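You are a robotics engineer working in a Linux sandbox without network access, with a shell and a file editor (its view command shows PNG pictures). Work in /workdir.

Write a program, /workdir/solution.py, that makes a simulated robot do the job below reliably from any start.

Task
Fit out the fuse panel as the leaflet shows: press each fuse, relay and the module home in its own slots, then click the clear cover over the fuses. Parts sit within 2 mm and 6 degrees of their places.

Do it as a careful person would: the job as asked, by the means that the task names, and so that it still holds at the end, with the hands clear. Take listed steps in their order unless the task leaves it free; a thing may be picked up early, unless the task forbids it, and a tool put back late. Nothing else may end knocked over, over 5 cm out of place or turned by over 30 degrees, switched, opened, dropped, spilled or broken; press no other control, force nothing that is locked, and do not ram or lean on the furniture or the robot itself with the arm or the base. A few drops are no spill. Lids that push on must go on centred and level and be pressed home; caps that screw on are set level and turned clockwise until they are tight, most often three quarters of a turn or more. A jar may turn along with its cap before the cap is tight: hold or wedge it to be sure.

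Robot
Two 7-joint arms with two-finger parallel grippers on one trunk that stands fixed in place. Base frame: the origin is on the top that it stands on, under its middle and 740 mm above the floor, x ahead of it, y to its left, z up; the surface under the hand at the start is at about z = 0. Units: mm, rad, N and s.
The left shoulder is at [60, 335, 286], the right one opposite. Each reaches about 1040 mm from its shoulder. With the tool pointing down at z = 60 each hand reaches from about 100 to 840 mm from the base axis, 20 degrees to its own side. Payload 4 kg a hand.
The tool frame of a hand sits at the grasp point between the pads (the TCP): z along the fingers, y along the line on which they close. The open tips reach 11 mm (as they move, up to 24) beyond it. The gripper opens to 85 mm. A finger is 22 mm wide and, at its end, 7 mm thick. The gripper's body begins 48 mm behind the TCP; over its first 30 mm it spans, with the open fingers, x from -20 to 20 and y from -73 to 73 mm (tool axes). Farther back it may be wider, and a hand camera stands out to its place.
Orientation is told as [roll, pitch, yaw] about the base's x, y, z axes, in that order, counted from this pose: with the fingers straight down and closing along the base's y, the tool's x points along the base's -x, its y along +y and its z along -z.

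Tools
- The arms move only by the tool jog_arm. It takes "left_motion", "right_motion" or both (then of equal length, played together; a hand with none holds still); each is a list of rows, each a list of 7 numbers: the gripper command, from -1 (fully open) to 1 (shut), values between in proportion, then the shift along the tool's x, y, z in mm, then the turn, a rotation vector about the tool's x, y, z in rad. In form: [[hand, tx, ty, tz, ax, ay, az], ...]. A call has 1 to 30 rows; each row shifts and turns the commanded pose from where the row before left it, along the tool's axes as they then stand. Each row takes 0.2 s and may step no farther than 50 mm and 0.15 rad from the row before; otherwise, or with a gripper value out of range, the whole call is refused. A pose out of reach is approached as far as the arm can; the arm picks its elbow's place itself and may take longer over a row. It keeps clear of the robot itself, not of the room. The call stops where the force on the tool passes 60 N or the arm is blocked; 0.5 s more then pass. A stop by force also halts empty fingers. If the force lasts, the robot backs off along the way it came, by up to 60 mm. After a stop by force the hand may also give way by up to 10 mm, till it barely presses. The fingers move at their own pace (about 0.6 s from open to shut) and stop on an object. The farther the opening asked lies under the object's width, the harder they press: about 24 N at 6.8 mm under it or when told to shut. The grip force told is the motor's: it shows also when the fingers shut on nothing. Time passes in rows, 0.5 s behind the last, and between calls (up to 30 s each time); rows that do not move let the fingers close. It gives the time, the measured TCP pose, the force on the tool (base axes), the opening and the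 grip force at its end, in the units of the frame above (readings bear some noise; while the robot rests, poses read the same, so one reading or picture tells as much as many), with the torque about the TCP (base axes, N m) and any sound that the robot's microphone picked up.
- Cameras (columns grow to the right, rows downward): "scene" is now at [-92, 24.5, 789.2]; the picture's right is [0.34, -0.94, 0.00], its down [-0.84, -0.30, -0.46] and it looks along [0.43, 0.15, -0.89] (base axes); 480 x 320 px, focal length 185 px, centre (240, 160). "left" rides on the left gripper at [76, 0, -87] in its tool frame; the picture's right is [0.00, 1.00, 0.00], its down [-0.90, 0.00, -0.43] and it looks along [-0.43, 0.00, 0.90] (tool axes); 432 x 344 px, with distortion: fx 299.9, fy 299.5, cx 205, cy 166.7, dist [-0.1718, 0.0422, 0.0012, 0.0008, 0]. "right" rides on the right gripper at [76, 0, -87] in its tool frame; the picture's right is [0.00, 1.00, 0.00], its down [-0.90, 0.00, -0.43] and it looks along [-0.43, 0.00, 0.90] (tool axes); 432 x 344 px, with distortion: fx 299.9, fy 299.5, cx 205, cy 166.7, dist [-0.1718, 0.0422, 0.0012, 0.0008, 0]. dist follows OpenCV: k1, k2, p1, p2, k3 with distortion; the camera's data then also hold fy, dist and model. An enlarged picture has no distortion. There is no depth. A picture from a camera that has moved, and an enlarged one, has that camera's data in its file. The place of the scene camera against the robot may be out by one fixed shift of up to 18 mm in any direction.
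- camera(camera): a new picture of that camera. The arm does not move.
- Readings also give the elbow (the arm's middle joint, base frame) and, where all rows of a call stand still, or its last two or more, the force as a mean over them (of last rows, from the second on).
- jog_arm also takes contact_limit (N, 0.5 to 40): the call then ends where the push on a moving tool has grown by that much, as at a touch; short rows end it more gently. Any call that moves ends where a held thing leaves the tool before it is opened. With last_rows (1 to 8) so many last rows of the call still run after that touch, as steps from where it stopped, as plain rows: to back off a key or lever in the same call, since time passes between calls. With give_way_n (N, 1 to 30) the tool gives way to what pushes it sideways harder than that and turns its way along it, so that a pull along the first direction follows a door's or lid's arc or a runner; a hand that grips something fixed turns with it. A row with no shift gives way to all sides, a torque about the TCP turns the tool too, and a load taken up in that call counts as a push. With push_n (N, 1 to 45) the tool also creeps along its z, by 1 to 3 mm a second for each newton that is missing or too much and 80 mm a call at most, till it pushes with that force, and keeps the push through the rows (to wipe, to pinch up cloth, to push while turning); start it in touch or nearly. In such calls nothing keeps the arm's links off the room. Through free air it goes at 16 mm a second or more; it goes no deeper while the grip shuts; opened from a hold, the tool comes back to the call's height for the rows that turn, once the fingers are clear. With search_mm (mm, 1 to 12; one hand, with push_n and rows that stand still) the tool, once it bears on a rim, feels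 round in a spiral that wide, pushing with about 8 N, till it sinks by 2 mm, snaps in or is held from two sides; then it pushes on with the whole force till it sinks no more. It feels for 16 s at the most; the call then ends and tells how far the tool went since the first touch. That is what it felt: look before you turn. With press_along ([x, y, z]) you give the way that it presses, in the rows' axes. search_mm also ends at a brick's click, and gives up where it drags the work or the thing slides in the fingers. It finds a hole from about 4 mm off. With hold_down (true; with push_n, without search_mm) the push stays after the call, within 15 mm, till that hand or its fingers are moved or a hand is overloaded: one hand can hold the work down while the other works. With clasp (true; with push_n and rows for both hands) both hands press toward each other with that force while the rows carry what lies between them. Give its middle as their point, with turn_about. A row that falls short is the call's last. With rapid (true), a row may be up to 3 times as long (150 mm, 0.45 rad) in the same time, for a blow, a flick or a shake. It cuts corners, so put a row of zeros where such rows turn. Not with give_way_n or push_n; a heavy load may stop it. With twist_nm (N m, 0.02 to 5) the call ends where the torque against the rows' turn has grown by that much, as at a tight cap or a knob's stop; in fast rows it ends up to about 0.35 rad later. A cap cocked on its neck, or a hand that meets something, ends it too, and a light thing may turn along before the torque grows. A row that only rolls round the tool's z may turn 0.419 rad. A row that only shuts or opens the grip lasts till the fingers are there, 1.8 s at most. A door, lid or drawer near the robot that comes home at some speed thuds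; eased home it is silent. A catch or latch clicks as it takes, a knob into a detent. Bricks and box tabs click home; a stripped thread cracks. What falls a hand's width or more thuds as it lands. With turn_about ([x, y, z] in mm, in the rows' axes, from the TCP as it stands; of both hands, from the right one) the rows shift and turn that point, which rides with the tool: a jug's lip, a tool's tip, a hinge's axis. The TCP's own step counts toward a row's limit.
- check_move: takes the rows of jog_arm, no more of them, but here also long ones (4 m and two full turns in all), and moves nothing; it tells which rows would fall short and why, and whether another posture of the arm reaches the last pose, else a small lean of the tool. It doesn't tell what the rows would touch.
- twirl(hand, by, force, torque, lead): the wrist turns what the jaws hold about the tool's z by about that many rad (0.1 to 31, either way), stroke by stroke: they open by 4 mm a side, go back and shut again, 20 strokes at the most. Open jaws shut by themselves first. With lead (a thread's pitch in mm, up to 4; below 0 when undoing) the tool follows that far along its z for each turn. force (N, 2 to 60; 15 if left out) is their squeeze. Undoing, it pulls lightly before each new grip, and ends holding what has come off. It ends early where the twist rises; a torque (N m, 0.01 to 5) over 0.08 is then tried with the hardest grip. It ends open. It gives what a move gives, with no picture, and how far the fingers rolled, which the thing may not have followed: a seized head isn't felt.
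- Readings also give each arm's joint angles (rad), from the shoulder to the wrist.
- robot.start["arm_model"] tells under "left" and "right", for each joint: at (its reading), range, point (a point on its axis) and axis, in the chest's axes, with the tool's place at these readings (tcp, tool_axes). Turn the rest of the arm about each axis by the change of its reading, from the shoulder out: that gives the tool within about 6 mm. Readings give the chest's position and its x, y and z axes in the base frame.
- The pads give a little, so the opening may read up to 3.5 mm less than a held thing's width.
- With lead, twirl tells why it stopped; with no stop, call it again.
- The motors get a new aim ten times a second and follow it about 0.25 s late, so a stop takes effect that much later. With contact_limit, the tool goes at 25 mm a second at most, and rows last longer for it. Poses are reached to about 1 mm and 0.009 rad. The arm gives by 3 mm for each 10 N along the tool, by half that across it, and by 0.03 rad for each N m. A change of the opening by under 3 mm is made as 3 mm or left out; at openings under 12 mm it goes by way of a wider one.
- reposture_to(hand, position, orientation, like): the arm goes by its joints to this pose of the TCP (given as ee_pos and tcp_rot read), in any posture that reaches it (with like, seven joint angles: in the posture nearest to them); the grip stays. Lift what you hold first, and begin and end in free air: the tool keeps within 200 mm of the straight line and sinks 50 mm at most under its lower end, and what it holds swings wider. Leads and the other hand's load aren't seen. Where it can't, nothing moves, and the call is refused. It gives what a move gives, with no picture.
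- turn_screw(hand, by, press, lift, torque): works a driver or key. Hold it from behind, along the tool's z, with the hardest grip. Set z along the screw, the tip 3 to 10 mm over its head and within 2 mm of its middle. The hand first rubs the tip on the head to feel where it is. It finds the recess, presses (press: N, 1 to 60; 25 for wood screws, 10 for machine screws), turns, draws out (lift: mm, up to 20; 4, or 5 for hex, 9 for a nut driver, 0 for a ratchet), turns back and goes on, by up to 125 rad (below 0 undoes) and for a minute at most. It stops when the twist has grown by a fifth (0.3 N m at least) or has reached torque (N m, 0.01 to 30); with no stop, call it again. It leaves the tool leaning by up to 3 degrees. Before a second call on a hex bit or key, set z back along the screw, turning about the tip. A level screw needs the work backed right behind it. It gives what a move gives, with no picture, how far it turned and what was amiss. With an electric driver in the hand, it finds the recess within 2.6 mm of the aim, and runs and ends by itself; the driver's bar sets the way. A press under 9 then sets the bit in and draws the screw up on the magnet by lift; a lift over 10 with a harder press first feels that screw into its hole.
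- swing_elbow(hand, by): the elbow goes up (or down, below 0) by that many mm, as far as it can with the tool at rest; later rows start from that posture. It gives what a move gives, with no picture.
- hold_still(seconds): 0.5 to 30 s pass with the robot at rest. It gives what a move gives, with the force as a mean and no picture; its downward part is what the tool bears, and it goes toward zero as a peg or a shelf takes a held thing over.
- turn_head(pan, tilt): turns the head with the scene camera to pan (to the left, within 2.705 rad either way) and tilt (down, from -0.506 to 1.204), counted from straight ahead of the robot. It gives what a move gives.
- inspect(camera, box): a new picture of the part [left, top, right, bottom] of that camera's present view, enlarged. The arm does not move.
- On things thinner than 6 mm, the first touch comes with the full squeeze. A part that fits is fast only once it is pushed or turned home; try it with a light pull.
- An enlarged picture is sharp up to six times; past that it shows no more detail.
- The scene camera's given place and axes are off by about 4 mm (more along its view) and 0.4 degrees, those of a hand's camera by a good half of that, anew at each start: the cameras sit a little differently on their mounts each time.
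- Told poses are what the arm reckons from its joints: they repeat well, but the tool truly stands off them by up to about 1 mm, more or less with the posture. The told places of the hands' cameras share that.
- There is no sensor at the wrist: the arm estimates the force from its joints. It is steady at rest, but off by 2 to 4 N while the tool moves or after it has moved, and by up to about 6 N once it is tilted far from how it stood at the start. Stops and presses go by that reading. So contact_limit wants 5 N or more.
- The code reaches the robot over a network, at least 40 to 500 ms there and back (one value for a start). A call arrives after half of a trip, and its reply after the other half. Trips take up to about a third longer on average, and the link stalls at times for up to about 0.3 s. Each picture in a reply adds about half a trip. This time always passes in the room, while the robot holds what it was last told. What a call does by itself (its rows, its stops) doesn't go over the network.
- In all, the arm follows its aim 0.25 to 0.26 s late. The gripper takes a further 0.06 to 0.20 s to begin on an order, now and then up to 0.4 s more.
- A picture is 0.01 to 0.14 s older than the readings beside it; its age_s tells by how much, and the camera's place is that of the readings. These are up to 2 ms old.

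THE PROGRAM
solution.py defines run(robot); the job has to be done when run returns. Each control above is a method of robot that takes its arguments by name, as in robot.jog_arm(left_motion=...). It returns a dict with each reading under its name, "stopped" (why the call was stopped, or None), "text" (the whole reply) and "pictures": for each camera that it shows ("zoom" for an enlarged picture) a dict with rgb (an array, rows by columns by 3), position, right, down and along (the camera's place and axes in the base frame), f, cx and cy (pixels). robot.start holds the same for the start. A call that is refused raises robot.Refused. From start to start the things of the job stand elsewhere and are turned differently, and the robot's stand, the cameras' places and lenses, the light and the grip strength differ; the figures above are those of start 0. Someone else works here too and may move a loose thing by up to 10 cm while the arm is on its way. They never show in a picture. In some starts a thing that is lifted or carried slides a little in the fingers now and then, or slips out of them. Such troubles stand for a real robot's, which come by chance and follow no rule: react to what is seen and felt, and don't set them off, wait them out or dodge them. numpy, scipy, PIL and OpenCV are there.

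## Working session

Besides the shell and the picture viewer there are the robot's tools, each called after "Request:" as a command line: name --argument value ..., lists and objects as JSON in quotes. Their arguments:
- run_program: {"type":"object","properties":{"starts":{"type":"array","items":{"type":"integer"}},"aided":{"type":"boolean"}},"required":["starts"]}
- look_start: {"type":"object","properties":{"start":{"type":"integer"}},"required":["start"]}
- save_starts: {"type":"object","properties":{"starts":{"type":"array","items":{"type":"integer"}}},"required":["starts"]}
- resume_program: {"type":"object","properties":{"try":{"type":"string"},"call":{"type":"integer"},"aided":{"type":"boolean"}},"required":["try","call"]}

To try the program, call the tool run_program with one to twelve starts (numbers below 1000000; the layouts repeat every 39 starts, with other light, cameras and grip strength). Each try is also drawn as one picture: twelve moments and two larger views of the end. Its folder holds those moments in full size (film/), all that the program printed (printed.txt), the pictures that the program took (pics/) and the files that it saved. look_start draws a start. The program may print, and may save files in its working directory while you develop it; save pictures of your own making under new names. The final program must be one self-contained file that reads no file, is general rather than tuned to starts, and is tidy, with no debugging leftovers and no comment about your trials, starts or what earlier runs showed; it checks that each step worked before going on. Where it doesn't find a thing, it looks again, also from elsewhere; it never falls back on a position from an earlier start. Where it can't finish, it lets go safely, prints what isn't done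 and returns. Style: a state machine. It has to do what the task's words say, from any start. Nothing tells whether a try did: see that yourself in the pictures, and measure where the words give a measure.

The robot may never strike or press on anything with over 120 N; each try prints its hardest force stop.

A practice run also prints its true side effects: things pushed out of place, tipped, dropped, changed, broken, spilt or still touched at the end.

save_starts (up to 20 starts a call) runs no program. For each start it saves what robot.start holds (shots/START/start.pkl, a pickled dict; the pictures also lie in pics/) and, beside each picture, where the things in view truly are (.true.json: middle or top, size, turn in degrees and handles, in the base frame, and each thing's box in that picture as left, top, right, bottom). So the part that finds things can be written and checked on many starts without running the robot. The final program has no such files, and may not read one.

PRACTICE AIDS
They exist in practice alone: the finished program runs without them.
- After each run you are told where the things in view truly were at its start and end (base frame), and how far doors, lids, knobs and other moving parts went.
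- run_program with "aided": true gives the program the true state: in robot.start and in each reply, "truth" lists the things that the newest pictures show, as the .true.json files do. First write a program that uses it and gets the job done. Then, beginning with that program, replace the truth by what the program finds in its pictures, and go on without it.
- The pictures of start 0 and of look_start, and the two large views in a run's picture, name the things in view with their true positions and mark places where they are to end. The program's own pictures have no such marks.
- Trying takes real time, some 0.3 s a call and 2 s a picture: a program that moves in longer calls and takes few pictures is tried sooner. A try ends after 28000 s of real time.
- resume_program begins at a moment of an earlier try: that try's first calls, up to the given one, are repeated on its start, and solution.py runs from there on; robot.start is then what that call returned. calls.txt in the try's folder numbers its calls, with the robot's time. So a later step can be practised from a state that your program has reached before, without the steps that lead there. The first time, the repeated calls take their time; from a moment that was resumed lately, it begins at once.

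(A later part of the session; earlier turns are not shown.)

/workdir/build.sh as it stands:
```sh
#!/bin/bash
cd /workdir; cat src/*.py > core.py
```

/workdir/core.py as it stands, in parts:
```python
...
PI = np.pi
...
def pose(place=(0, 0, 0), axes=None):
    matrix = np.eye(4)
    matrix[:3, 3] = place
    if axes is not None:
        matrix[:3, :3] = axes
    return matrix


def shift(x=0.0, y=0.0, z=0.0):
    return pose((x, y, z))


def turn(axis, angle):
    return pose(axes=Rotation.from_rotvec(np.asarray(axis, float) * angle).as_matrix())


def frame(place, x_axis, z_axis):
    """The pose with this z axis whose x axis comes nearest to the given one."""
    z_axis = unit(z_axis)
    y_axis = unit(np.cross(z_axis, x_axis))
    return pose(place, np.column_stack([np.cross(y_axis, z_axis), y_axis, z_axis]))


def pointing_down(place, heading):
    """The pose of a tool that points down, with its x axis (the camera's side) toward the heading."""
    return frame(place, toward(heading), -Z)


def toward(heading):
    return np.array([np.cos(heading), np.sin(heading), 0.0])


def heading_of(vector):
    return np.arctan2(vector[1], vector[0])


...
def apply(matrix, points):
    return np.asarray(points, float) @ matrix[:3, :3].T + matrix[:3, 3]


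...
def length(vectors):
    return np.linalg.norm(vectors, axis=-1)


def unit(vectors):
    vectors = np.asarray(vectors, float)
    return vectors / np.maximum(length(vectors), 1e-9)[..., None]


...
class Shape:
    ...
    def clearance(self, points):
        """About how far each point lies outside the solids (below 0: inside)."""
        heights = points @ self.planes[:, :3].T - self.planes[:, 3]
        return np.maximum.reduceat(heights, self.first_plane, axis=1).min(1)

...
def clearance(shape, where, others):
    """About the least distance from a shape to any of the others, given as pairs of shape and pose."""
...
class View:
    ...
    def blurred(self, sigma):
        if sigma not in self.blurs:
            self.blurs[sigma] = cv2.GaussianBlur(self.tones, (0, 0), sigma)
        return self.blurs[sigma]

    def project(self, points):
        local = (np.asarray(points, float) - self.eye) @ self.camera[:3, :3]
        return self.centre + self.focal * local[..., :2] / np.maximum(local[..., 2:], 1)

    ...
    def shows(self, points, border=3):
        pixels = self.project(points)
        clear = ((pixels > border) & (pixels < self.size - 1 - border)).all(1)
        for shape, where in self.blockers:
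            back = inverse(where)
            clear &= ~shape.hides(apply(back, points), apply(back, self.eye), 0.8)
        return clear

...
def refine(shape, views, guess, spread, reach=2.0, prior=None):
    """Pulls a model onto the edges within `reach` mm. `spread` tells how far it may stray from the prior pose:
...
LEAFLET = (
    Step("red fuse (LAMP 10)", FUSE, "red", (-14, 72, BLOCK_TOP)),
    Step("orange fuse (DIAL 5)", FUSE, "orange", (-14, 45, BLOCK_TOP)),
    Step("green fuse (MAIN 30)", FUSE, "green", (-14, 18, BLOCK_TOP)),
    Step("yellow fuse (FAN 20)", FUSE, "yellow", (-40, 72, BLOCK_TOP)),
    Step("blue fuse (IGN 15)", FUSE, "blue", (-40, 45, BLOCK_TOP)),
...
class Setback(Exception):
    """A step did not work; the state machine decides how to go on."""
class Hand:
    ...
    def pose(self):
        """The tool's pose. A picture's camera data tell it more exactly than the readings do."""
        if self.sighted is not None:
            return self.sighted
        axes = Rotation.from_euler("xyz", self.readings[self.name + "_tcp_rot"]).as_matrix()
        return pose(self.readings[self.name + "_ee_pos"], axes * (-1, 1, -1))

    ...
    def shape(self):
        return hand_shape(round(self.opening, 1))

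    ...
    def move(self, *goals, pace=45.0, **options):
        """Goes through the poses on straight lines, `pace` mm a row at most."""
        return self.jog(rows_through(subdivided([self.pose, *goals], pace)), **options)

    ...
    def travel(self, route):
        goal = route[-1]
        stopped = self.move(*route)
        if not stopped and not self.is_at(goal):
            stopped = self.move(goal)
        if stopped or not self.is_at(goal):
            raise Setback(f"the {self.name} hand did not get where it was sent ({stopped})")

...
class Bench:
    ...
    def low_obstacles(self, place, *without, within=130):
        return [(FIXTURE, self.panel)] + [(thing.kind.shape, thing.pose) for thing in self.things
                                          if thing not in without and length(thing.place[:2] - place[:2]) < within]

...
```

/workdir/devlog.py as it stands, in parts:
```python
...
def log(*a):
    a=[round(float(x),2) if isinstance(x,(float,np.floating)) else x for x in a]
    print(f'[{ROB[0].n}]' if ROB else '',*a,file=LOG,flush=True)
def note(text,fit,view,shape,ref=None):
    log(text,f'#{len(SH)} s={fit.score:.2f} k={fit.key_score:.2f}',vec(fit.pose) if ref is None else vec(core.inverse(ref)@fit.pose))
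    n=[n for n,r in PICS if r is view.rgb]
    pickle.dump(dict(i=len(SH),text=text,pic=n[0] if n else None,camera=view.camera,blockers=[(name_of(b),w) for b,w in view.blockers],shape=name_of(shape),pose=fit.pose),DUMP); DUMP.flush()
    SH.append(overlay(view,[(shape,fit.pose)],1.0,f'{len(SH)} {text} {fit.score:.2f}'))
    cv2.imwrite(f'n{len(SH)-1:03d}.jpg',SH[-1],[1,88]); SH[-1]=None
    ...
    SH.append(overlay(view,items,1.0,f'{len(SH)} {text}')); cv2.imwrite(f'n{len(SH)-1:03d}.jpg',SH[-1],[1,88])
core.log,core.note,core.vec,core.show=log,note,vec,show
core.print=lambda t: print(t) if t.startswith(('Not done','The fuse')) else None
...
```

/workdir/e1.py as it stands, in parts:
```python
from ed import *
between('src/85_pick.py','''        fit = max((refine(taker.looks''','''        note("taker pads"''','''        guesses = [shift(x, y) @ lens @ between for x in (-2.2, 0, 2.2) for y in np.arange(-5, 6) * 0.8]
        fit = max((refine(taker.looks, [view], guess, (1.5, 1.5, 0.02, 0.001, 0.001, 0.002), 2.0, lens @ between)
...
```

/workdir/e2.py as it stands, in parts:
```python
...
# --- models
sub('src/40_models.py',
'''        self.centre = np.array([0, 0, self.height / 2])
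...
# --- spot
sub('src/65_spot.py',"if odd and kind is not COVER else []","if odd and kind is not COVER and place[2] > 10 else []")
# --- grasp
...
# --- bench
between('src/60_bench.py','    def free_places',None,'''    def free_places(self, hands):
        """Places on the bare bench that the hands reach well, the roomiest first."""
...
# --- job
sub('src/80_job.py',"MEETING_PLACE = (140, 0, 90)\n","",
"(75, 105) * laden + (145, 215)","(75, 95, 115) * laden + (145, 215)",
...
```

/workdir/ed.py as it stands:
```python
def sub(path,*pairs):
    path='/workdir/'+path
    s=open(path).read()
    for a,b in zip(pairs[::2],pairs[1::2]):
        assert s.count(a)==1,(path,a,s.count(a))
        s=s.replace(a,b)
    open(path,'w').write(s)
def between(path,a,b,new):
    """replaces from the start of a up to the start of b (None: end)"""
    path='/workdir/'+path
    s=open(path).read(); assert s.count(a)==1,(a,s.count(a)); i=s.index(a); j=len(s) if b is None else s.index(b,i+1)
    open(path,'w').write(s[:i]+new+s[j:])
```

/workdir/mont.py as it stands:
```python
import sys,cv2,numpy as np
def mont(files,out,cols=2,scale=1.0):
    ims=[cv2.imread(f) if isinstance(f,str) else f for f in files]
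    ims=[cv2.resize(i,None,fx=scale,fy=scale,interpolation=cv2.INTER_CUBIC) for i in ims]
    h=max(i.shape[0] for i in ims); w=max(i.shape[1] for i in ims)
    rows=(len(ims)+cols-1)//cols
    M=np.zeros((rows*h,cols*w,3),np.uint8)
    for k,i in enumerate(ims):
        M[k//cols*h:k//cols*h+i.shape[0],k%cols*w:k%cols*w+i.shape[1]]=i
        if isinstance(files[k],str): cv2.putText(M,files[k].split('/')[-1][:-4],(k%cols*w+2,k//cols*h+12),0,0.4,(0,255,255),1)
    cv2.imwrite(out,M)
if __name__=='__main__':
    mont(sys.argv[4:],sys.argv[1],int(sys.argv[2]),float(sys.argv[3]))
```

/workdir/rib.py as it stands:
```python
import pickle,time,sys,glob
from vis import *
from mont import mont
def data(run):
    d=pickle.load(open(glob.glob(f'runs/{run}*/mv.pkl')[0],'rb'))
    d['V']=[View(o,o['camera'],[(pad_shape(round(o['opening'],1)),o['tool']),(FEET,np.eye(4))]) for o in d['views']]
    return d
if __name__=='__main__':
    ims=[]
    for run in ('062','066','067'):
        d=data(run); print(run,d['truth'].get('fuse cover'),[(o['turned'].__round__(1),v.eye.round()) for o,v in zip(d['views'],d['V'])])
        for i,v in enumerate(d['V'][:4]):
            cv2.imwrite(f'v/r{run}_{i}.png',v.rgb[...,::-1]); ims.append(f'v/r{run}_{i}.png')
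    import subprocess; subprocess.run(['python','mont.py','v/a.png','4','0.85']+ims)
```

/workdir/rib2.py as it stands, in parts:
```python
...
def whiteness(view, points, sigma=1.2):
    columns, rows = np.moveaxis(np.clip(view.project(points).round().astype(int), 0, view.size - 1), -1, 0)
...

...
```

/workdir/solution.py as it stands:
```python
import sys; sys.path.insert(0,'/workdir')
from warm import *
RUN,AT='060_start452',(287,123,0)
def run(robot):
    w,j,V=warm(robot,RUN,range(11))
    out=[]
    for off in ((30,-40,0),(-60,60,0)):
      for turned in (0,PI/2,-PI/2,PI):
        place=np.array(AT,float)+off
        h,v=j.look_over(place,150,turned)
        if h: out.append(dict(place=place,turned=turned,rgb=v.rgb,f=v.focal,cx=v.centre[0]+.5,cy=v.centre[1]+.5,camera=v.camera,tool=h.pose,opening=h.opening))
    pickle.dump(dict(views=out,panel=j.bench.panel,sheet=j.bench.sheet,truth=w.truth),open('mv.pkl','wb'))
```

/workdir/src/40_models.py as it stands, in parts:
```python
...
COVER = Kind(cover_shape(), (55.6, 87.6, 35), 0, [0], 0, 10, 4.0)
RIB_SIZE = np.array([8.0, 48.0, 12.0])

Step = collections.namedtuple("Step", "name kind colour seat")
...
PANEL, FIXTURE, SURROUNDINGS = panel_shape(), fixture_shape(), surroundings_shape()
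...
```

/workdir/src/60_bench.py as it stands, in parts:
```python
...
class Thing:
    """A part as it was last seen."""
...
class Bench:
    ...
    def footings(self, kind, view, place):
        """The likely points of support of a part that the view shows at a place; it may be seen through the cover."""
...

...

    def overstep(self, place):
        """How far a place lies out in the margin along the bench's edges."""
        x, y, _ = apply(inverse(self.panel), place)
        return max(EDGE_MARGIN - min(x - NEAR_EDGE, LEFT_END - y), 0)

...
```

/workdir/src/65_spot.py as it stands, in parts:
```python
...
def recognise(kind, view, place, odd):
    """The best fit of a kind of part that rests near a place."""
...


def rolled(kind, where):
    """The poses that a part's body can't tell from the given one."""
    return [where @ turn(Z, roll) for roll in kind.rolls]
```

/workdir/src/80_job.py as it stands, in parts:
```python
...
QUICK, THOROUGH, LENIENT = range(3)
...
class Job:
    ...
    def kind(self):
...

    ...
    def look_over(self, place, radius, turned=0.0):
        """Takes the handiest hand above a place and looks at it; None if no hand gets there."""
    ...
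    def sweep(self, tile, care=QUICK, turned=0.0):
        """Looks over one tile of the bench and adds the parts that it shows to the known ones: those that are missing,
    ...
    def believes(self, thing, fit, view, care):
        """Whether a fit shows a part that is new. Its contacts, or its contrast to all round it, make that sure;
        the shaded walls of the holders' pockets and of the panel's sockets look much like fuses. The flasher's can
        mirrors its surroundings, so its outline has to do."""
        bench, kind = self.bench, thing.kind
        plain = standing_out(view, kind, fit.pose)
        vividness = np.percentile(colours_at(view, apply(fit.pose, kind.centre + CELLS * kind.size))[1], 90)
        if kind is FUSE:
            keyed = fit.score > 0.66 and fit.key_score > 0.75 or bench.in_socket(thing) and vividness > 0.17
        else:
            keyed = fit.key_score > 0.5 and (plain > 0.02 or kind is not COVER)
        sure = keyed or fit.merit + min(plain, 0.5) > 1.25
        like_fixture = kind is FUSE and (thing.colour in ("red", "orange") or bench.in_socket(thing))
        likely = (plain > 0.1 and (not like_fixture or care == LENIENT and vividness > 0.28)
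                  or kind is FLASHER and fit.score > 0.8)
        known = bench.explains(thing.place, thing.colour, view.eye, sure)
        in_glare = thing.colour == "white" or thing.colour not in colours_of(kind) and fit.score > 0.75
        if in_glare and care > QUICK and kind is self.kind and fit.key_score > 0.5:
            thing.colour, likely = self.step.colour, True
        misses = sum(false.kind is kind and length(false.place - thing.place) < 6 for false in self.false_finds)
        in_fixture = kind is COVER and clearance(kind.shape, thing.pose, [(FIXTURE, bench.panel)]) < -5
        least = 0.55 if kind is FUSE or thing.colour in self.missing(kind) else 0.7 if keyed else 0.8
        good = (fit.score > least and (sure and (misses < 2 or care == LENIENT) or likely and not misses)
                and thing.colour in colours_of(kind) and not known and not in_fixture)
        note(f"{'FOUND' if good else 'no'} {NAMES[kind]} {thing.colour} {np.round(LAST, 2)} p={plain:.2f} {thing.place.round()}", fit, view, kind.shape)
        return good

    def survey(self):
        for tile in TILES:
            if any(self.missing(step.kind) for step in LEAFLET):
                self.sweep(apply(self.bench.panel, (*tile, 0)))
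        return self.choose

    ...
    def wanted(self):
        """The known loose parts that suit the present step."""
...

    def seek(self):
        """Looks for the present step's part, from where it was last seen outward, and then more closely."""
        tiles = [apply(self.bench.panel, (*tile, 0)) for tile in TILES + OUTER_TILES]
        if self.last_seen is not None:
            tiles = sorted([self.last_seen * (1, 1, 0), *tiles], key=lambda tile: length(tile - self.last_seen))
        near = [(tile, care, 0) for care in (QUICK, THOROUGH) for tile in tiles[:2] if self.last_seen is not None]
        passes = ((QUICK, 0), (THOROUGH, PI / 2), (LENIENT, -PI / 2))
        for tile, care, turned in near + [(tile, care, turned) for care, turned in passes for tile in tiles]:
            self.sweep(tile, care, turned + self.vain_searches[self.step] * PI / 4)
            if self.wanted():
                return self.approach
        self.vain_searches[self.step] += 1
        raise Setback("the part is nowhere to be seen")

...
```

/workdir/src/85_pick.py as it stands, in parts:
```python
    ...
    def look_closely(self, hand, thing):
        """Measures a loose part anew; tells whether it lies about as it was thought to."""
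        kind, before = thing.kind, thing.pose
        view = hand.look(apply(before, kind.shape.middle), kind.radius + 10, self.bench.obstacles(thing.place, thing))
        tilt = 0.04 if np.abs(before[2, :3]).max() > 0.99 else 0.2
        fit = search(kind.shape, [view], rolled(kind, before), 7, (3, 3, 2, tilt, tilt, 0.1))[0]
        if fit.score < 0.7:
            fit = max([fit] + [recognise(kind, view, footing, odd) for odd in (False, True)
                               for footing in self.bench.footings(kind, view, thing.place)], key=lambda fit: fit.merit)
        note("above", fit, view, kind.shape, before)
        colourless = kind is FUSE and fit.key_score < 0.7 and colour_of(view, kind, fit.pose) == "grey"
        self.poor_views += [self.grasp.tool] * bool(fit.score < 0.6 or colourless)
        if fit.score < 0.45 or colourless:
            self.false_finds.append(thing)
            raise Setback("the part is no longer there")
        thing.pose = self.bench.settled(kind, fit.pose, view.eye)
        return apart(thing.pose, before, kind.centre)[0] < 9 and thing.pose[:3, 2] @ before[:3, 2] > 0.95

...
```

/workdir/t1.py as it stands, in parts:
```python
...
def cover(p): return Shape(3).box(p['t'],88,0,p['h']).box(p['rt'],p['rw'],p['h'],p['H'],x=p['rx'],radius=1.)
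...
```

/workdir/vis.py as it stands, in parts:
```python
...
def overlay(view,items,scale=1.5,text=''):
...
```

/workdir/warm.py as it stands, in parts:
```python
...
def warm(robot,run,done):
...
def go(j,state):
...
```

```bash
cd /workdir && python - <<'E'
from ed import sub
sub('src/40_models.py',
'''RIB_SIZE = np.array([8.0, 48.0, 12.0])
''','''RIB_SIZE, RIB_MIDDLE = np.array([8.0, 48.0, 12.0]), 29.0 * Z
''')
sub('src/65_spot.py',
'''def rolled(kind, where):''','''def whiteness(view, points, blur=1.2):
    columns, rows = np.moveaxis(np.clip(view.project(points).round().astype(int), 0, view.size - 1), -1, 0)
    tones = view.blurred(blur)
    return (tones[..., 0] - 0.6 * length(tones[..., 1:]))[rows, columns]


def rib_contrast(view, middles, ways):
    """By how much bars as long as the cover's rib, with these middles and directions, are whiter than their flanks.
    A bar that is seen end on counts for little."""
    sideways = np.cross(ways, unit(middles - view.eye))
    bars = np.array([middles + along * ways for along in range(-20, 21, 5)])
    left, bar, right = (whiteness(view, bars + side * unit(sideways)) for side in (-13, 0, 13))
    contrast = (bar.min(0) + bar.mean(0)) / 2 - np.maximum(np.median(left, 0), np.median(right, 0))
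    return np.clip(contrast, -0.1, 0.6) * length(sideways)


def cover_by_rib(views, middle):
    """The best fit of the cover round a white bar that views from several sides agree on."""
    points = np.mgrid[-140:141:4, -140:141:4, 4:110:4].reshape(3, -1).T + middle * (1, 1, 0)
    glow = np.sort([whiteness(view, points, 2.0) - whiteness(view, points, 12.0) for view in views], 0)[:2].sum(0)
    middles = points[np.argsort(-glow)[:800]]
    ways = np.array([np.cos(pitch) * toward(heading) + np.sin(pitch) * Z
                     for heading in np.arange(20) * PI / 20 for pitch in np.arange(-5, 6) * 0.18])
    scores = sum(rib_contrast(view, middles[:, None], ways) for view in views)
    spread, fits = (3, 3, 3, 0.1, 0.1, 0.1), []
    for _ in range(3):
        place, way = np.unravel_index(scores.argmax(), scores.shape)
        rib = frame(middles[place], Z, ways[way]) @ turn(X, PI / 2)
        fits += [refine(COVER.shape, views, rib @ turn(Y, roll) @ pose(-RIB_MIDDLE), spread, 4)
                 for roll in np.arange(20) * PI / 10]
        scores[length(middles - middles[place]) < 20] = -1
    best = max(fits, key=lambda fit: fit.merit).pose
    return max((refine(COVER.shape, views, best @ shift(0, y, z), spread, 2)
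                for y, z in itertools.product((0, -3, 3), repeat=2)), key=lambda fit: fit.merit)


def rolled(kind, where):''')
sub('src/60_bench.py',
'''    def overstep(self, place):''','''    def may_be_cover(self, fit, view):
        """Whether one view's fit of the clear cover is to be trusted. That is so on the bare bench alone: the edges of
        the panel and of the parts in it make up many a false cover."""
        return (apply(fit.pose, COVER.shape.corners)[:, 2].min() < 8
                and clearance(COVER.shape, fit.pose, self.furniture + [(FIXTURE, self.panel)]) > -5
                and (fit.score > 0.7 or rib_contrast(view, apply(fit.pose, RIB_MIDDLE), fit.pose[:3, 1]) > 0.1))

    def overstep(self, place):''')
sub('src/80_job.py',
'''        in_fixture = kind is COVER and clearance(kind.shape, thing.pose, [(FIXTURE, bench.panel)]) < -5
''','',
'''and not known and not in_fixture)''','''and not known and (kind is not COVER or bench.may_be_cover(fit, view)))''',
'''    def survey(self):''','''    def circle(self, tile):
        """Looks at a tile from four sides for the cover, which shows little but its white rib where it lies on
        other things; tells whether it is there."""
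        views = [view for _, view in (self.look_over(tile, 170, turned) for turned in np.arange(-1, 3) * PI / 2) if view]
        fit = cover_by_rib(views, tile) if len(views) > 1 else None
        if fit: note(f"CIRCLE {apply(fit.pose, COVER.centre).round()} up={fit.pose[2, 2]:.2f}", fit, views[-1], COVER.shape); keep(views, tile, fit)
        if fit and min(fit.score, fit.key_score) > 0.5:
            self.bench.loose.append(Thing(COVER, self.step.colour, fit.pose))
        return bool(self.wanted())

    def survey(self):''',
'''            self.sweep(tile, care, turned + self.vain_searches[self.step] * PI / 4)
''','''            if not (self.kind is COVER and care == THOROUGH and self.circle(tile)):
                self.sweep(tile, care, turned + self.vain_searches[self.step] * PI / 4)
''')
sub('src/85_pick.py',
'''            fit = max([fit] + [recognise(kind, view, footing, odd) for odd in (False, True)
                               for footing in self.bench.footings(kind, view, thing.place)], key=lambda fit: fit.merit)
''','''            others = [recognise(kind, view, footing, odd) for odd in (False, True)
                      for footing in self.bench.footings(kind, view, thing.place)]
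            others = [other for other in others if kind is not COVER or self.bench.may_be_cover(other, view)]
            fit = max([fit] + others, key=lambda fit: fit.merit)
''')
sub('devlog.py','''core.log,core.note''','''MV=[]
def keep(views,tile,fit):
    MV.append(dict(tile=tile,pose=fit.pose,truth=ROB[0].truth.get('fuse cover'),views=[dict(rgb=v.rgb,f=v.focal,cx=v.centre[0]+.5,cy=v.centre[1]+.5,camera=v.camera,tool=v.blockers[0][1]) for v in views]))
    pickle.dump(MV,open('circles.pkl','wb')); log('truth',MV[-1]['truth'] and [MV[-1]['truth'][k] for k in ('centre','yaw','tilt')])
core.keep=keep
core.log,core.note''')
E
./build.sh; cat final.py; cat > rib6.py <<'E'
from rib import *
for run in ('062','066','067'):
    d=data(run); tr=d['truth']['fuse cover']; print(run,tr['centre'],tr['tilt'])
    for idx in ((0,1),(0,1,2),(4,5,6),(0,1,2,3),(4,5,6,7)):
        V=[d['V'][i] for i in idx]; t=time.time()
        f=cover_by_rib(V,d['views'][idx[0]]['place'])
        print(idx,'s=%.2f k=%.2f'%(f.score,f.key_score),apply(f.pose,COVER.centre),'tilt %.0f'%np.degrees(np.arccos(f.pose[2,2])),'%.1fs'%(time.time()-t))
E
python rib6.py
```

```text
"""core.py without the dev hooks -> solution.py"""
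import ast,re,subprocess
subprocess.run('./build.sh')
src=open('core.py').read(); lines=src.split('\n'); drop=set()
for n in ast.walk(ast.parse(src)):
    if isinstance(n,ast.Expr) and isinstance(n.value,ast.Call) and getattr(n.value.func,'id','') in('log','note','show'):
        drop|=set(range(n.lineno-1,n.end_lineno))
    if isinstance(n,ast.Assign) and re.match(r'(LAST|NAMES)\b',lines[n.lineno-1].strip()):
        drop|=set(range(n.lineno-1,n.end_lineno))
out='\n'.join(l for i,l in enumerate(lines) if i not in drop).rstrip()+'\n'
ast.parse(out)
for w in ('LAST','NAMES','truth','vec(','log(','note('):
    for l in out.split('\n'):
        if re.search(r'(?<![\w.])'+re.escape(w),l): print('LEFT:',l)
for i,l in enumerate(out.split('\n')):
    if len(l)>120: print('LONG',i+1,len(l),l.strip()[:80])
open('solution.py','w').write(out); print(len(out.split('\n')),'lines')
# unused names
t=ast.parse(out); words=re.findall(r'\w+',out)
import collections; c=collections.Counter(words)
for n in ast.walk(t):
    if isinstance(n,(ast.FunctionDef,ast.ClassDef)) and c[n.name]<2 and not n.name.startswith('__'): print('unused',n.name)
    if isinstance(n,ast.Name) and isinstance(n.ctx,ast.Store) and c[n.id]<2: print('unused',n.id)
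    if isinstance(n,ast.Attribute) and isinstance(n.ctx,ast.Store) and c[n.attr]<2: print('unused',n.attr)
    if isinstance(n,ast.FunctionDef):
        st={m.id for m in ast.walk(n) if isinstance(m,ast.Name) and isinstance(m.ctx,ast.Store)}|{a.arg for a in n.args.args}
        ld={m.id for m in ast.walk(n) if isinstance(m,ast.Name) and isinstance(m.ctx,ast.Load)}
        for v in st-ld-{'_','self'}: print('unused local',n.name,v)
062 [210.0, 423.0, 36.0] 23
(0, 1) s=0.75 k=0.82 [210.71 422.58  36.21] tilt 23 2.4s
(0, 1, 2) s=0.68 k=0.76 [210.66 422.64  36.44] tilt 23 3.6s
(4, 5, 6) s=0.70 k=0.71 [210.44 423.03  36.6 ] tilt 23 3.4s
(0, 1, 2, 3) s=0.67 k=0.73 [210.8  422.76  36.53] tilt 23 3.8s
(4, 5, 6, 7) s=0.72 k=0.71 [210.49 423.08  36.58] tilt 24 4.1s
066 [241.0, 178.0, 46.0] 8
(0, 1) s=0.71 k=0.73 [241.16 177.83  45.53] tilt 8 2.3s
(0, 1, 2) s=0.55 k=0.56 [242.24 178.69  47.61] tilt 7 3.0s
(4, 5, 6) s=0.66 k=0.82 [240.84 178.55  46.24] tilt 8 3.0s
(0, 1, 2, 3) s=0.66 k=0.71 [241.25 178.17  45.85] tilt 8 4.2s
(4, 5, 6, 7) s=0.64 k=0.80 [240.85 178.4   46.14] tilt 8 3.8s
067 [288.0, 120.0, 69.0] 14
(0, 1) s=0.45 k=0.40 [323.07 161.57  34.73] tilt 65 2.0s
(0, 1, 2) s=0.39 k=0.40 [325.99 142.38  49.4 ] tilt 144 2.9s
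(4, 5, 6) s=0.68 k=0.69 [287.91 120.21  70.11] tilt 14 3.6s
(0, 1, 2, 3) s=0.71 k=0.72 [288.22 119.73  70.74] tilt 14 4.5s
(4, 5, 6, 7) s=0.29 k=0.38 [264.85 234.49  39.57] tilt 8 4.5s
```

```bash
cd /workdir && cat > rib7.py <<'E'
from rib import *
d=data('067'); T=cover_by_rib([d['V'][i] for i in (0,1,2,3)],d['views'][0]['place']).pose
R=apply(T,RIB_MIDDLE); print(R,T[:3,1])
for i,v in enumerate(d['V']): print(i,'c=%.2f'%rib_contrast(v,R,T[:3,1]),'glow %.2f'%(whiteness(v,R,2.0)-whiteness(v,R,12.0)),v.project(R).round(),v.shows(R[None]))
for idx in ((0,1,2),(4,5,6,7),(0,1,2,3)):
    views=[d['V'][i] for i in idx]; middle=d['views'][idx[0]]['place']
    points = np.mgrid[-140:141:4, -140:141:4, 4:110:4].reshape(3, -1).T + middle * (1, 1, 0)
    glow = np.sort([whiteness(view, points, 2.0) - whiteness(view, points, 12.0) for view in views], 0)[:2].sum(0)
    o=np.argsort(-glow); print(idx,'rank',np.nonzero(length(points[o]-R)<5)[0][:4])
ims=[overlay(v,[(COVER.shape,T)],0.85) for v in d['V'][4:]]
cv2.imwrite('v/a.png',np.hstack(ims))
E
python rib7.py
```

```text
[285.68 120.64  81.92] [-0.51  0.84 -0.19]
0 c=0.36 glow 0.43 [209. 269.] [ True]
1 c=0.21 glow 0.08 [151. 211.] [ True]
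2 c=0.41 glow 0.24 [280. 222.] [ True]
3 c=0.34 glow 0.22 [223. 157.] [ True]
4 c=0.45 glow 0.32 [227. 102.] [ True]
5 c=0.45 glow 0.33 [329. 224.] [ True]
6 c=0.25 glow 0.18 [100. 210.] [ True]
7 c=0.22 glow 0.34 [207. 302.] [ True]
(0, 1, 2) rank [  72  126  495 1802]
(4, 5, 6, 7) rank [ 21  33 148 240]
(0, 1, 2, 3) rank [ 53 122 585 703]
```

View /workdir/v/a.png

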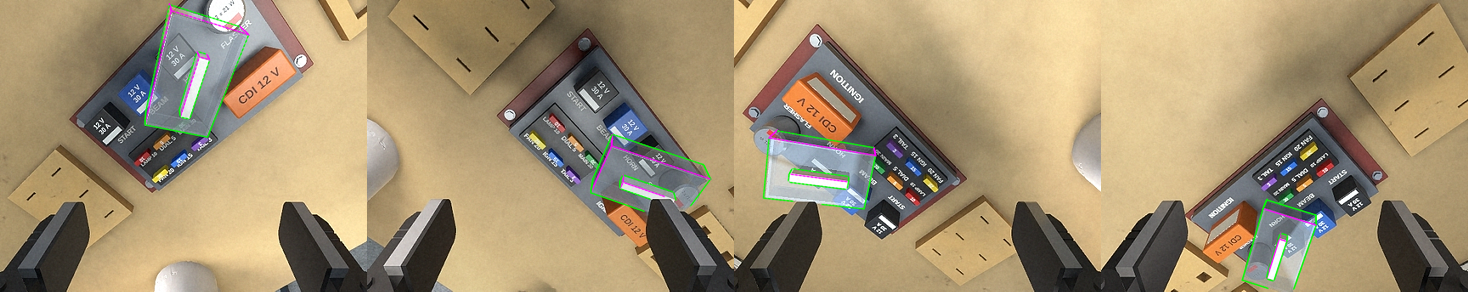

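```bash
cd /workdir && python - <<'E'
from ed import sub
sub('src/65_spot.py','tones[..., 0] - 0.6 * length(tones[..., 1:])','tones[..., 0] - length(tones[..., 1:])',
'for _ in range(3):\n        place, way','for _ in range(6):\n        place, way',
'for roll in np.arange(20) * PI / 10]','for roll in np.arange(16) * PI / 8]')
sub('src/80_job.py','''        if fit: note(f"CIRCLE {apply(fit.pose, COVER.centre).round()} up={fit.pose[2, 2]:.2f}", fit, views[-1], COVER.shape); keep(views, tile, fit)
''','''        log(fit and keep(views, tile, fit))
''')
sub('devlog.py','''def keep(views,tile,fit):
''','''def keep(views,tile,fit):
    note(f"CIRCLE {core.apply(fit.pose, core.COVER.centre).round()} up={fit.pose[2, 2]:.2f}", fit, views[-1], core.COVER.shape)
''',"log('truth',MV[-1]['truth'] and [MV[-1]['truth'][k] for k in ('centre','yaw','tilt')])","return 'truth',MV[-1]['truth'] and [MV[-1]['truth'][k] for k in ('centre','yaw','tilt')]")
E
./build.sh; python rib6.py | cut -c1-70
cat > dev_drop.py <<'E'
import sys; sys.path.insert(0,'/workdir')
from warm import *
RUN,AT,DROPS,SEED='060_start452',(287,123,90),6,1
class Enough(Exception): pass
def run(robot):
    w,j,V=warm(robot,RUN,range(11))
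    j.step=LEAFLET[11]; j.last_seen=np.array(AT,float); rng=np.random.default_rng(SEED); n=[0,0]
    show,sweep=j.show,j.sweep
    def drop():
        if n[0]>=DROPS: return show()
        h=j.holder
        for _ in range(50):
            at=apply(j.bench.panel,(rng.uniform(-75,75),rng.uniform(-120,120),rng.uniform(95,115)))
            tool=pointing_down(at,heading_of(at-h.shoulder)+rng.uniform(-2,2))@turn(unit(rng.normal(size=3)*(1,1,0)),rng.uniform(0,.6))
            route=j.way(h,shift(z=15)@tool) if clearance(COVER.shape,tool@j.held,j.bench.low_obstacles(at))>4 else None
            if route: break
        n[0]+=1; n[1]=w.n; h.travel(route); h.move(tool)
        h.asked_opening=30; h.move(pose(40*toward(rng.uniform(0,6.3))+10*Z)@tool,pace=12); h.asked_opening=0
        core.log('DROPPED',n[0],at); j.rounds.clear(); j.false_finds.clear()
        j.readings[h.name+'_grip_width']=0
        raise Setback('dropped on purpose')
    def limited(*a):
        if w.n-n[1]>350: raise Enough
        return sweep(*a)
    drop.__name__='show'; j.show,j.sweep=drop,limited
    try: go(j,j.choose)
    except Enough: print('gave up')
E
cp dev_drop.py solution.py
```

```text
062 [210.0, 423.0, 36.0] 23
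(0, 1) s=0.65 k=0.46 [213.72 418.72  25.13] tilt 156 3.2s
(0, 1, 2) s=0.68 k=0.76 [210.66 422.64  36.44] tilt 23 4.3s
(4, 5, 6) s=0.70 k=0.71 [210.43 423.03  36.61] tilt 23 3.7s
(0, 1, 2, 3) s=0.67 k=0.73 [210.78 422.75  36.55] tilt 23 5.5s
(4, 5, 6, 7) s=0.72 k=0.71 [210.49 423.08  36.58] tilt 24 5.5s
066 [241.0, 178.0, 46.0] 8
(0, 1) s=0.71 k=0.73 [241.16 177.82  45.53] tilt 8 2.7s
(0, 1, 2) s=0.55 k=0.55 [242.26 178.71  47.67] tilt 7 3.8s
(4, 5, 6) s=0.35 k=0.69 [239.3  178.01  70.76] tilt 177 4.2s
(0, 1, 2, 3) s=0.66 k=0.72 [241.28 178.28  45.82] tilt 8 6.4s
(4, 5, 6, 7) s=0.63 k=0.79 [241.   178.41  46.25] tilt 9 5.5s
067 [288.0, 120.0, 69.0] 14
(0, 1) s=0.33 k=0.49 [240.46 106.83  32.54] tilt 110 3.2s
(0, 1, 2) s=0.70 k=0.71 [288.23 119.61  70.84] tilt 14 4.7s
(4, 5, 6) s=0.68 k=0.69 [287.91 120.21  70.11] tilt 14 4.5s
(0, 1, 2, 3) s=0.71 k=0.72 [288.22 119.73  70.74] tilt 14 4.8s
(4, 5, 6, 7) s=0.69 k=0.73 [287.94 120.23  70.14] tilt 14 5.7s
```

Request:
resume_program --try "060_start452" --call 785 --aided true

```text
start 452: the program ran to its end; ended at 1689 s after 395 calls; force stops 0; side effects: none; picture: runs/068_start452/film.png
truly, at the start (base frame, mm): orange fuse middle [375.0, 405.0, 2.0], turned -147.0 degrees; yellow fuse middle [376.0, 21.0, 2.0], turned 144.0 degrees; black relay middle [341.0, -158.0, 14.0], turned -171.0 degrees; blue relay middle [86.0, 25.0, 14.0], turned -82.0 degrees; black relay middle [405.0, 89.0, 14.0], turned 92.0 degrees; flasher relay middle [396.0, 174.0, 15.0], turned 10.0 degrees; ignition module middle [465.0, 209.0, 12.0], turned -110.0 degrees; fuse cover middle [402.0, 309.0, 18.0], turned -82.0 degrees; ignition holder middle [377.0, -52.0, 7.0], turned -90.0 degrees; relay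 holder middle [264.0, -62.0, 7.0], turned -90.0 degrees; fuse panel leaflet middle [626.0, 130.0, 133.0], turned -91.0 degrees; fuse holder middle [268.0, 333.0, 7.0], turned -90.0 degrees; red banded input gear middle [312.0, -252.0, 10.0], turned -90.0 degrees; input shaft middle [442.0, -325.0, 59.0], turned -90.0 degrees; yellow banded input gear middle [357.0, -317.0, 10.0], turned -90.0 degrees; blue banded input gear middle [267.0, -322.0, 10.0], turned -90.0 degrees
truly, at the end (base frame, mm): red fuse middle [260.0, 210.0, 32.0], turned 90.0 degrees; orange fuse middle [260.0, 183.0, 32.0], turned 90.0 degrees; green fuse middle [260.0, 156.0, 32.0], turned 90.0 degrees; blue fuse middle [234.0, 183.0, 32.0], turned 90.0 degrees; black relay middle [307.0, 118.0, 30.0], turned -90.0 degrees; blue relay middle [307.0, 164.0, 30.0], turned -90.0 degrees; black relay middle [307.0, 210.0, 30.0], turned -90.0 degrees; flasher relay middle [307.0, 68.0, 34.0], turned -91.0 degrees; ignition module middle [249.0, 82.0, 39.0], turned -90.0 degrees; fuse cover middle [245.0, 183.0, 40.0], turned 90.0 degrees; output shaft middle [442.0, -379.0, 59.0], turned -90.0 degrees; blue banded output gear middle [267.0, -707.0, 10.0], turned -90.0 degrees; large knurled nut middle [432.0, -467.0, 8.0], turned 180.0 degrees; white banded output gear middle [372.0, -717.0, 10.0], turned -90.0 degrees; ball bearing middle [347.0, -397.0, 5.0], turned -90.0 degrees; ball bearing middle [272.0, -397.0, 5.0], turned -90.0 degrees
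The fuse panel is fitted out.
```

```bash
cd /workdir && cat > dl.sh <<'E'
#!/bin/bash
grep -E "DROPPED|CIRCLE|truth|FOUND|above|grasp|SETBACK|width|END|pressed|drag" runs/$1*/log.txt | grep -v "on purpose" | sed -e 's/  */ /g; s/\[ /[/g; s/ s=\(....\) k=\(....\) \[[0-9][0-9][0-9].*/ s=\1 k=\2/; s/\(width [0-9.]*\).*/\1/; s/grey \[[^]]*\]//' | cut -c1-130
E
chmod +x dl.sh; ./dl.sh 068
```

```text
[19] CIRCLE [288. 120. 70.] up=0.97 #1 s=0.70 k=0.74
[19] ('truth', [[288.0, 120.0, 69.0], -58.0, 14])
[23] grasp right plug 0 8.0 20.0 0.28
[27] above #2 s=0.77 k=0.56 [0.43 -0.22 -1.05 -0.04 -0.5 -0.13]
[32] width 8.0
[37] DROPPED 1 [314.78 165.4 113.45]
[61] CIRCLE [301. 154. 67.] up=0.99 #7 s=0.72 k=0.76
[61] ('truth', [[300.0, 154.0, 66.0], 144.0, 8])
[62] grasp right plug 0 8.0 20.0 0.29
[65] above #8 s=0.87 k=0.76 [0.39 0.01 -0.6 -0.2 -0.26 0.22]
[70] width 8.0
[75] DROPPED 2 [230.58 171.96 111.24]
[98] CIRCLE [202. 163. 43.] up=0.86 #12 s=0.72 k=0.63
[98] ('truth', [[202.0, 163.0, 41.0], 152.0, 31])
[99] grasp right plug 0 8.0 20.0 0.28
[102] above #13 s=0.78 k=0.77 [-0.39 0.92 -0.33 0.24 0.01 -0.11]
[107] width 8.0
[112] DROPPED 3 [201.99 180.24 113.54]
[156] CIRCLE [200. 200. 39.] up=0.89 #17 s=0.72 k=0.74
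[156] ('truth', [[200.0, 200.0, 37.0], 179.0, 27])
[159] grasp right plug 0 8.0 20.0 0.31
[163] above #18 s=0.78 k=0.87 [-0.51 -1.21 -1.41 -0.59 0.11 -0.16]
[168] width 8.0
[173] DROPPED 4 [257.29 19.85 100.35]
[196] CIRCLE [278. -12. 33.] up=1.00 #22 s=0.75 k=0.63
[196] ('truth', [[278.0, -12.0, 32.0], -111.0, 0])
[200] grasp left plug 0 8.0 20.0 0.29
[203] above #23 s=0.84 k=0.62 [-0.45 -0.39 -0.41 -0.18 0.74 0.01]
[208] width 8.0
[213] DROPPED 5 [314.6 208.15 110.3 ]
[233] CIRCLE [332. 220. 39.] up=0.89 #24 s=0.73 k=0.65
[233] ('truth', [[333.0, 220.0, 38.0], -176.0, 27])
[234] grasp left plug 0 8.0 20.0 0.31
[237] above #25 s=0.76 k=0.77 [-0.06 0.32 -0.11 -0.17 0.12 -0.05]
[242] width 8.0
[247] DROPPED 6 [257.04 252.37 107.66]
[269] CIRCLE [197. 277. 21.] up=-0.99 #28 s=0.71 k=0.60
[269] ('truth', [[197.0, 277.0, 19.0], 157.0, 171])
[272] grasp right fetch 32.4 55.6 67.6 0.28
[276] above #29 s=0.57 k=0.64 [-0.16 -1.74 1.1 2.89 0.23 0.62]
[281] width 56.0
[315] CIRCLE [533. 164. -10.] up=1.00 #35 s=0.78 k=0.84
[315] ('truth', [[431.0, 175.0, 18.0], -126.0, 180])
[315] SETBACK fuse cover make_room there is no way to take the part
[321] FOUND cover  p=0.12 [430. 175. 18.] #36 s=0.72 k=0.45
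[325] grasp left plug 0 8.0 20.0 0.32
[328] above #37 s=0.78 k=0.63 [0.64 0.58 35.36 0.03 -178.97 0.51]
[333] grasp left fetch 24.5 55.6 67.6 0.3
[336] above #38 s=0.72 k=0.45 [0.02 0.08 -1.5 -0.04 0.14 0.33]
[341] width 55.6
[353] FOUND cover  p=0.25 [401. 166. 18.] #39 s=0.76 k=0.65
[354] grasp left plug 0 8.0 20.0 0.28
[357] above #40 s=0.85 k=0.69 [0.82 -0.86 0.34 -0.22 -0.07 0.08]
[362] width 8.0
[392] pressed 0.51 ['snap']
[395] END [] 1688.5 [('fuse cover', 55.0)]
```

```bash
cd /workdir && python - <<'E'
from ed import sub
sub('src/80_job.py','''        views = [view for _, view in (self.look_over(tile, 170, turned) for turned in np.arange(-1, 3) * PI / 2) if view]
''','''        looks = [self.look_over(tile, 170, turned) for turned in np.arange(-1, 3) * PI / 2]
        views = [view for hand, view in looks if hand]
''','''        if fit and min(fit.score, fit.key_score) > 0.5:
''','''        if fit and min(fit.score, fit.key_score) > 0.5 and clearance(
                COVER.shape, fit.pose, self.bench.tall_obstacles) > -5:
''')
E
./build.sh; sed -i "s/^RUN,AT,DROPS,SEED=.*/RUN,AT,DROPS,SEED='060_start431',(230,400,90),9,2/" solution.py
```

```text
(no output)
```

Request:
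resume_program --try "060_start431" --call 835 --aided true

```text
start 431: the program crashed; ended at 1408 s after 68 calls; force stops 0; side effects: fuse cover is still touched; picture: runs/069_start431/film.png
truly, at the start (base frame, mm): green fuse middle [369.0, 376.0, 2.0], turned -158.0 degrees; yellow fuse middle [357.0, 438.0, 2.0], turned 82.0 degrees; blue fuse middle [455.0, 449.0, 2.0], turned 116.0 degrees; black relay middle [279.0, 25.0, 14.0], turned 12.0 degrees; blue relay middle [395.0, 300.0, 14.0], turned -153.0 degrees; black relay middle [208.0, 0.0, 14.0], turned -164.0 degrees; flasher relay middle [142.0, 123.0, 15.0], turned 160.0 degrees; ignition module middle [451.0, 167.0, 12.0], turned 99.0 degrees; input shaft middle [442.0, -125.0, 59.0], turned -90.0 degrees; fuse holder middle [268.0, 533.0, 7.0], turned -90.0 degrees; red banded input gear middle [312.0, -52.0, 10.0], turned -90.0 degrees; output shaft middle [442.0, -179.0, 59.0], turned -90.0 degrees; yellow banded input gear middle [357.0, -117.0, 10.0], turned -90.0 degrees; ignition holder middle [377.0, 148.0, 7.0], turned -90.0 degrees; relay holder middle [264.0, 138.0, 7.0], turned -90.0 degrees; shaft block middle [442.0, -152.0, 12.0], turned -90.0 degrees
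truly, at the end (base frame, mm): red fuse middle [260.0, 410.0, 32.0], turned 90.0 degrees; orange fuse middle [260.0, 383.0, 32.0], turned 90.0 degrees; green fuse middle [260.0, 356.0, 32.0], turned 90.0 degrees; yellow fuse middle [234.0, 410.0, 32.0], turned 90.0 degrees; blue fuse middle [234.0, 383.0, 32.0], turned 90.0 degrees; purple fuse middle [234.0, 356.0, 32.0], turned -90.0 degrees; black relay middle [307.0, 410.0, 30.0], turned -90.0 degrees; blue relay middle [307.0, 364.0, 30.0], turned -90.0 degrees; black relay middle [307.0, 318.0, 30.0], turned -90.0 degrees; flasher relay middle [307.0, 268.0, 34.0], turned -90.0 degrees; ignition module middle [249.0, 282.0, 39.0], turned -90.0 degrees; fuse cover middle [258.0, 349.0, 97.0], turned -78.0 degrees; fuse holder middle [268.0, 533.0, 7.0], turned -90.0 degrees; relay holder middle [264.0, 138.0, 7.0], turned -90.0 degrees; ignition holder middle [377.0, 148.0, 7.0], turned -90.0 degrees; fuse panel leaflet middle [605.0, 334.0, 133.0], turned -89.0 degrees
Traceback (most recent call last):
  File "solution.py", line 26, in run
    try: go(j,j.choose)
         ~~^^^^^^^^^^^^
  File "/workdir/warm.py", line 17, in go
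    j.prepare=state; j.run()
                     ~~~~~^^
  File "/workdir/core.py", line 1350, in run
    state = state()
  File "solution.py", line 17, in drop
    n[0]+=1; n[1]=w.n; h.travel(route); h.move(tool)
                       ~~~~~~~~^^^^^^^
  File "/workdir/core.py", line 730, in travel
    goal = route[-1]
           ~~~~~^^^^
TypeError: 'NoneType' object is not subscriptable
```

```bash
cd /workdir && ./dl.sh 069
```

```text
[19] CIRCLE [211. 423. 36.] up=0.92 #1 s=0.67 k=0.73
[19] ('truth', [[210.0, 423.0, 36.0], 5.0, 23])
[20] grasp left plug 1.2 8.0 20.0 0.24
[23] above #2 s=0.80 k=0.75 [0.08 -0.58 -0.38 -0.03 -0.57 0.27]
[28] width 8.1
[33] DROPPED 1 [240.64 375.03 106.6 ]
[55] CIRCLE [254. 363. 51.] up=0.98 #5 s=0.67 k=0.79
[55] ('truth', [[254.0, 364.0, 50.0], -78.0, 13])
[58] grasp right plug 0.75 8.0 20.0 0.29
[62] above #6 s=0.86 k=0.89 [-0.56 0.16 -2.65 -0.41 0.01 0.07]
[67] width 8.1
```

```bash
cd /workdir && python - <<'E'
from ed import sub
sub('dev_drop.py','range(50)','range(600)','rng.uniform(0,.6))','rng.uniform(0,.8))',"RUN,AT,DROPS,SEED='060_start452',(287,123,90),6,1","RUN,AT,DROPS,SEED='060_start431',(230,400,90),10,3",
'''        n[0]+=1; n[1]=w.n; h.travel(route); h.move(tool)
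''','''        n[0]+=1; n[1]=w.n
        if route: h.travel(route); h.move(tool)
        tool=h.pose
''')
E
cp dev_drop.py solution.py
```

```text
(no output)
```

Request:
resume_program --try "060_start431" --call 835 --aided true

```text
start 431: the program ran to its end; ended at 2840 s after 1017 calls; force stops 0; side effects: none; picture: runs/070_start431/film.png
truly, at the start (base frame, mm): green fuse middle [369.0, 376.0, 2.0], turned -158.0 degrees; yellow fuse middle [357.0, 438.0, 2.0], turned 82.0 degrees; blue fuse middle [455.0, 449.0, 2.0], turned 116.0 degrees; black relay middle [279.0, 25.0, 14.0], turned 12.0 degrees; blue relay middle [395.0, 300.0, 14.0], turned -153.0 degrees; black relay middle [208.0, 0.0, 14.0], turned -164.0 degrees; flasher relay middle [142.0, 123.0, 15.0], turned 160.0 degrees; ignition module middle [451.0, 167.0, 12.0], turned 99.0 degrees; input shaft middle [442.0, -125.0, 59.0], turned -90.0 degrees; fuse holder middle [268.0, 533.0, 7.0], turned -90.0 degrees; red banded input gear middle [312.0, -52.0, 10.0], turned -90.0 degrees; output shaft middle [442.0, -179.0, 59.0], turned -90.0 degrees; yellow banded input gear middle [357.0, -117.0, 10.0], turned -90.0 degrees; ignition holder middle [377.0, 148.0, 7.0], turned -90.0 degrees; relay holder middle [264.0, 138.0, 7.0], turned -90.0 degrees; shaft block middle [442.0, -152.0, 12.0], turned -90.0 degrees
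truly, at the end (base frame, mm): red fuse middle [260.0, 410.0, 32.0], turned 90.0 degrees; orange fuse middle [260.0, 383.0, 32.0], turned 90.0 degrees; green fuse middle [260.0, 356.0, 32.0], turned 90.0 degrees; yellow fuse middle [234.0, 410.0, 32.0], turned 90.0 degrees; blue fuse middle [234.0, 383.0, 32.0], turned 90.0 degrees; purple fuse middle [234.0, 356.0, 32.0], turned -90.0 degrees; black relay middle [307.0, 410.0, 30.0], turned -90.0 degrees; blue relay middle [307.0, 364.0, 30.0], turned -90.0 degrees; black relay middle [307.0, 318.0, 30.0], turned -90.0 degrees; flasher relay middle [307.0, 268.0, 34.0], turned -90.0 degrees; ignition module middle [249.0, 282.0, 39.0], turned -90.0 degrees; fuse cover middle [136.0, 294.0, 18.0], turned 67.0 degrees; blue banded input gear middle [267.0, -122.0, 10.0], turned -90.0 degrees; ball bearing middle [272.0, -197.0, 5.0], turned -90.0 degrees; red banded input gear middle [312.0, -52.0, 10.0], turned -90.0 degrees; yellow banded input gear middle [357.0, -117.0, 10.0], turned -90.0 degrees
```

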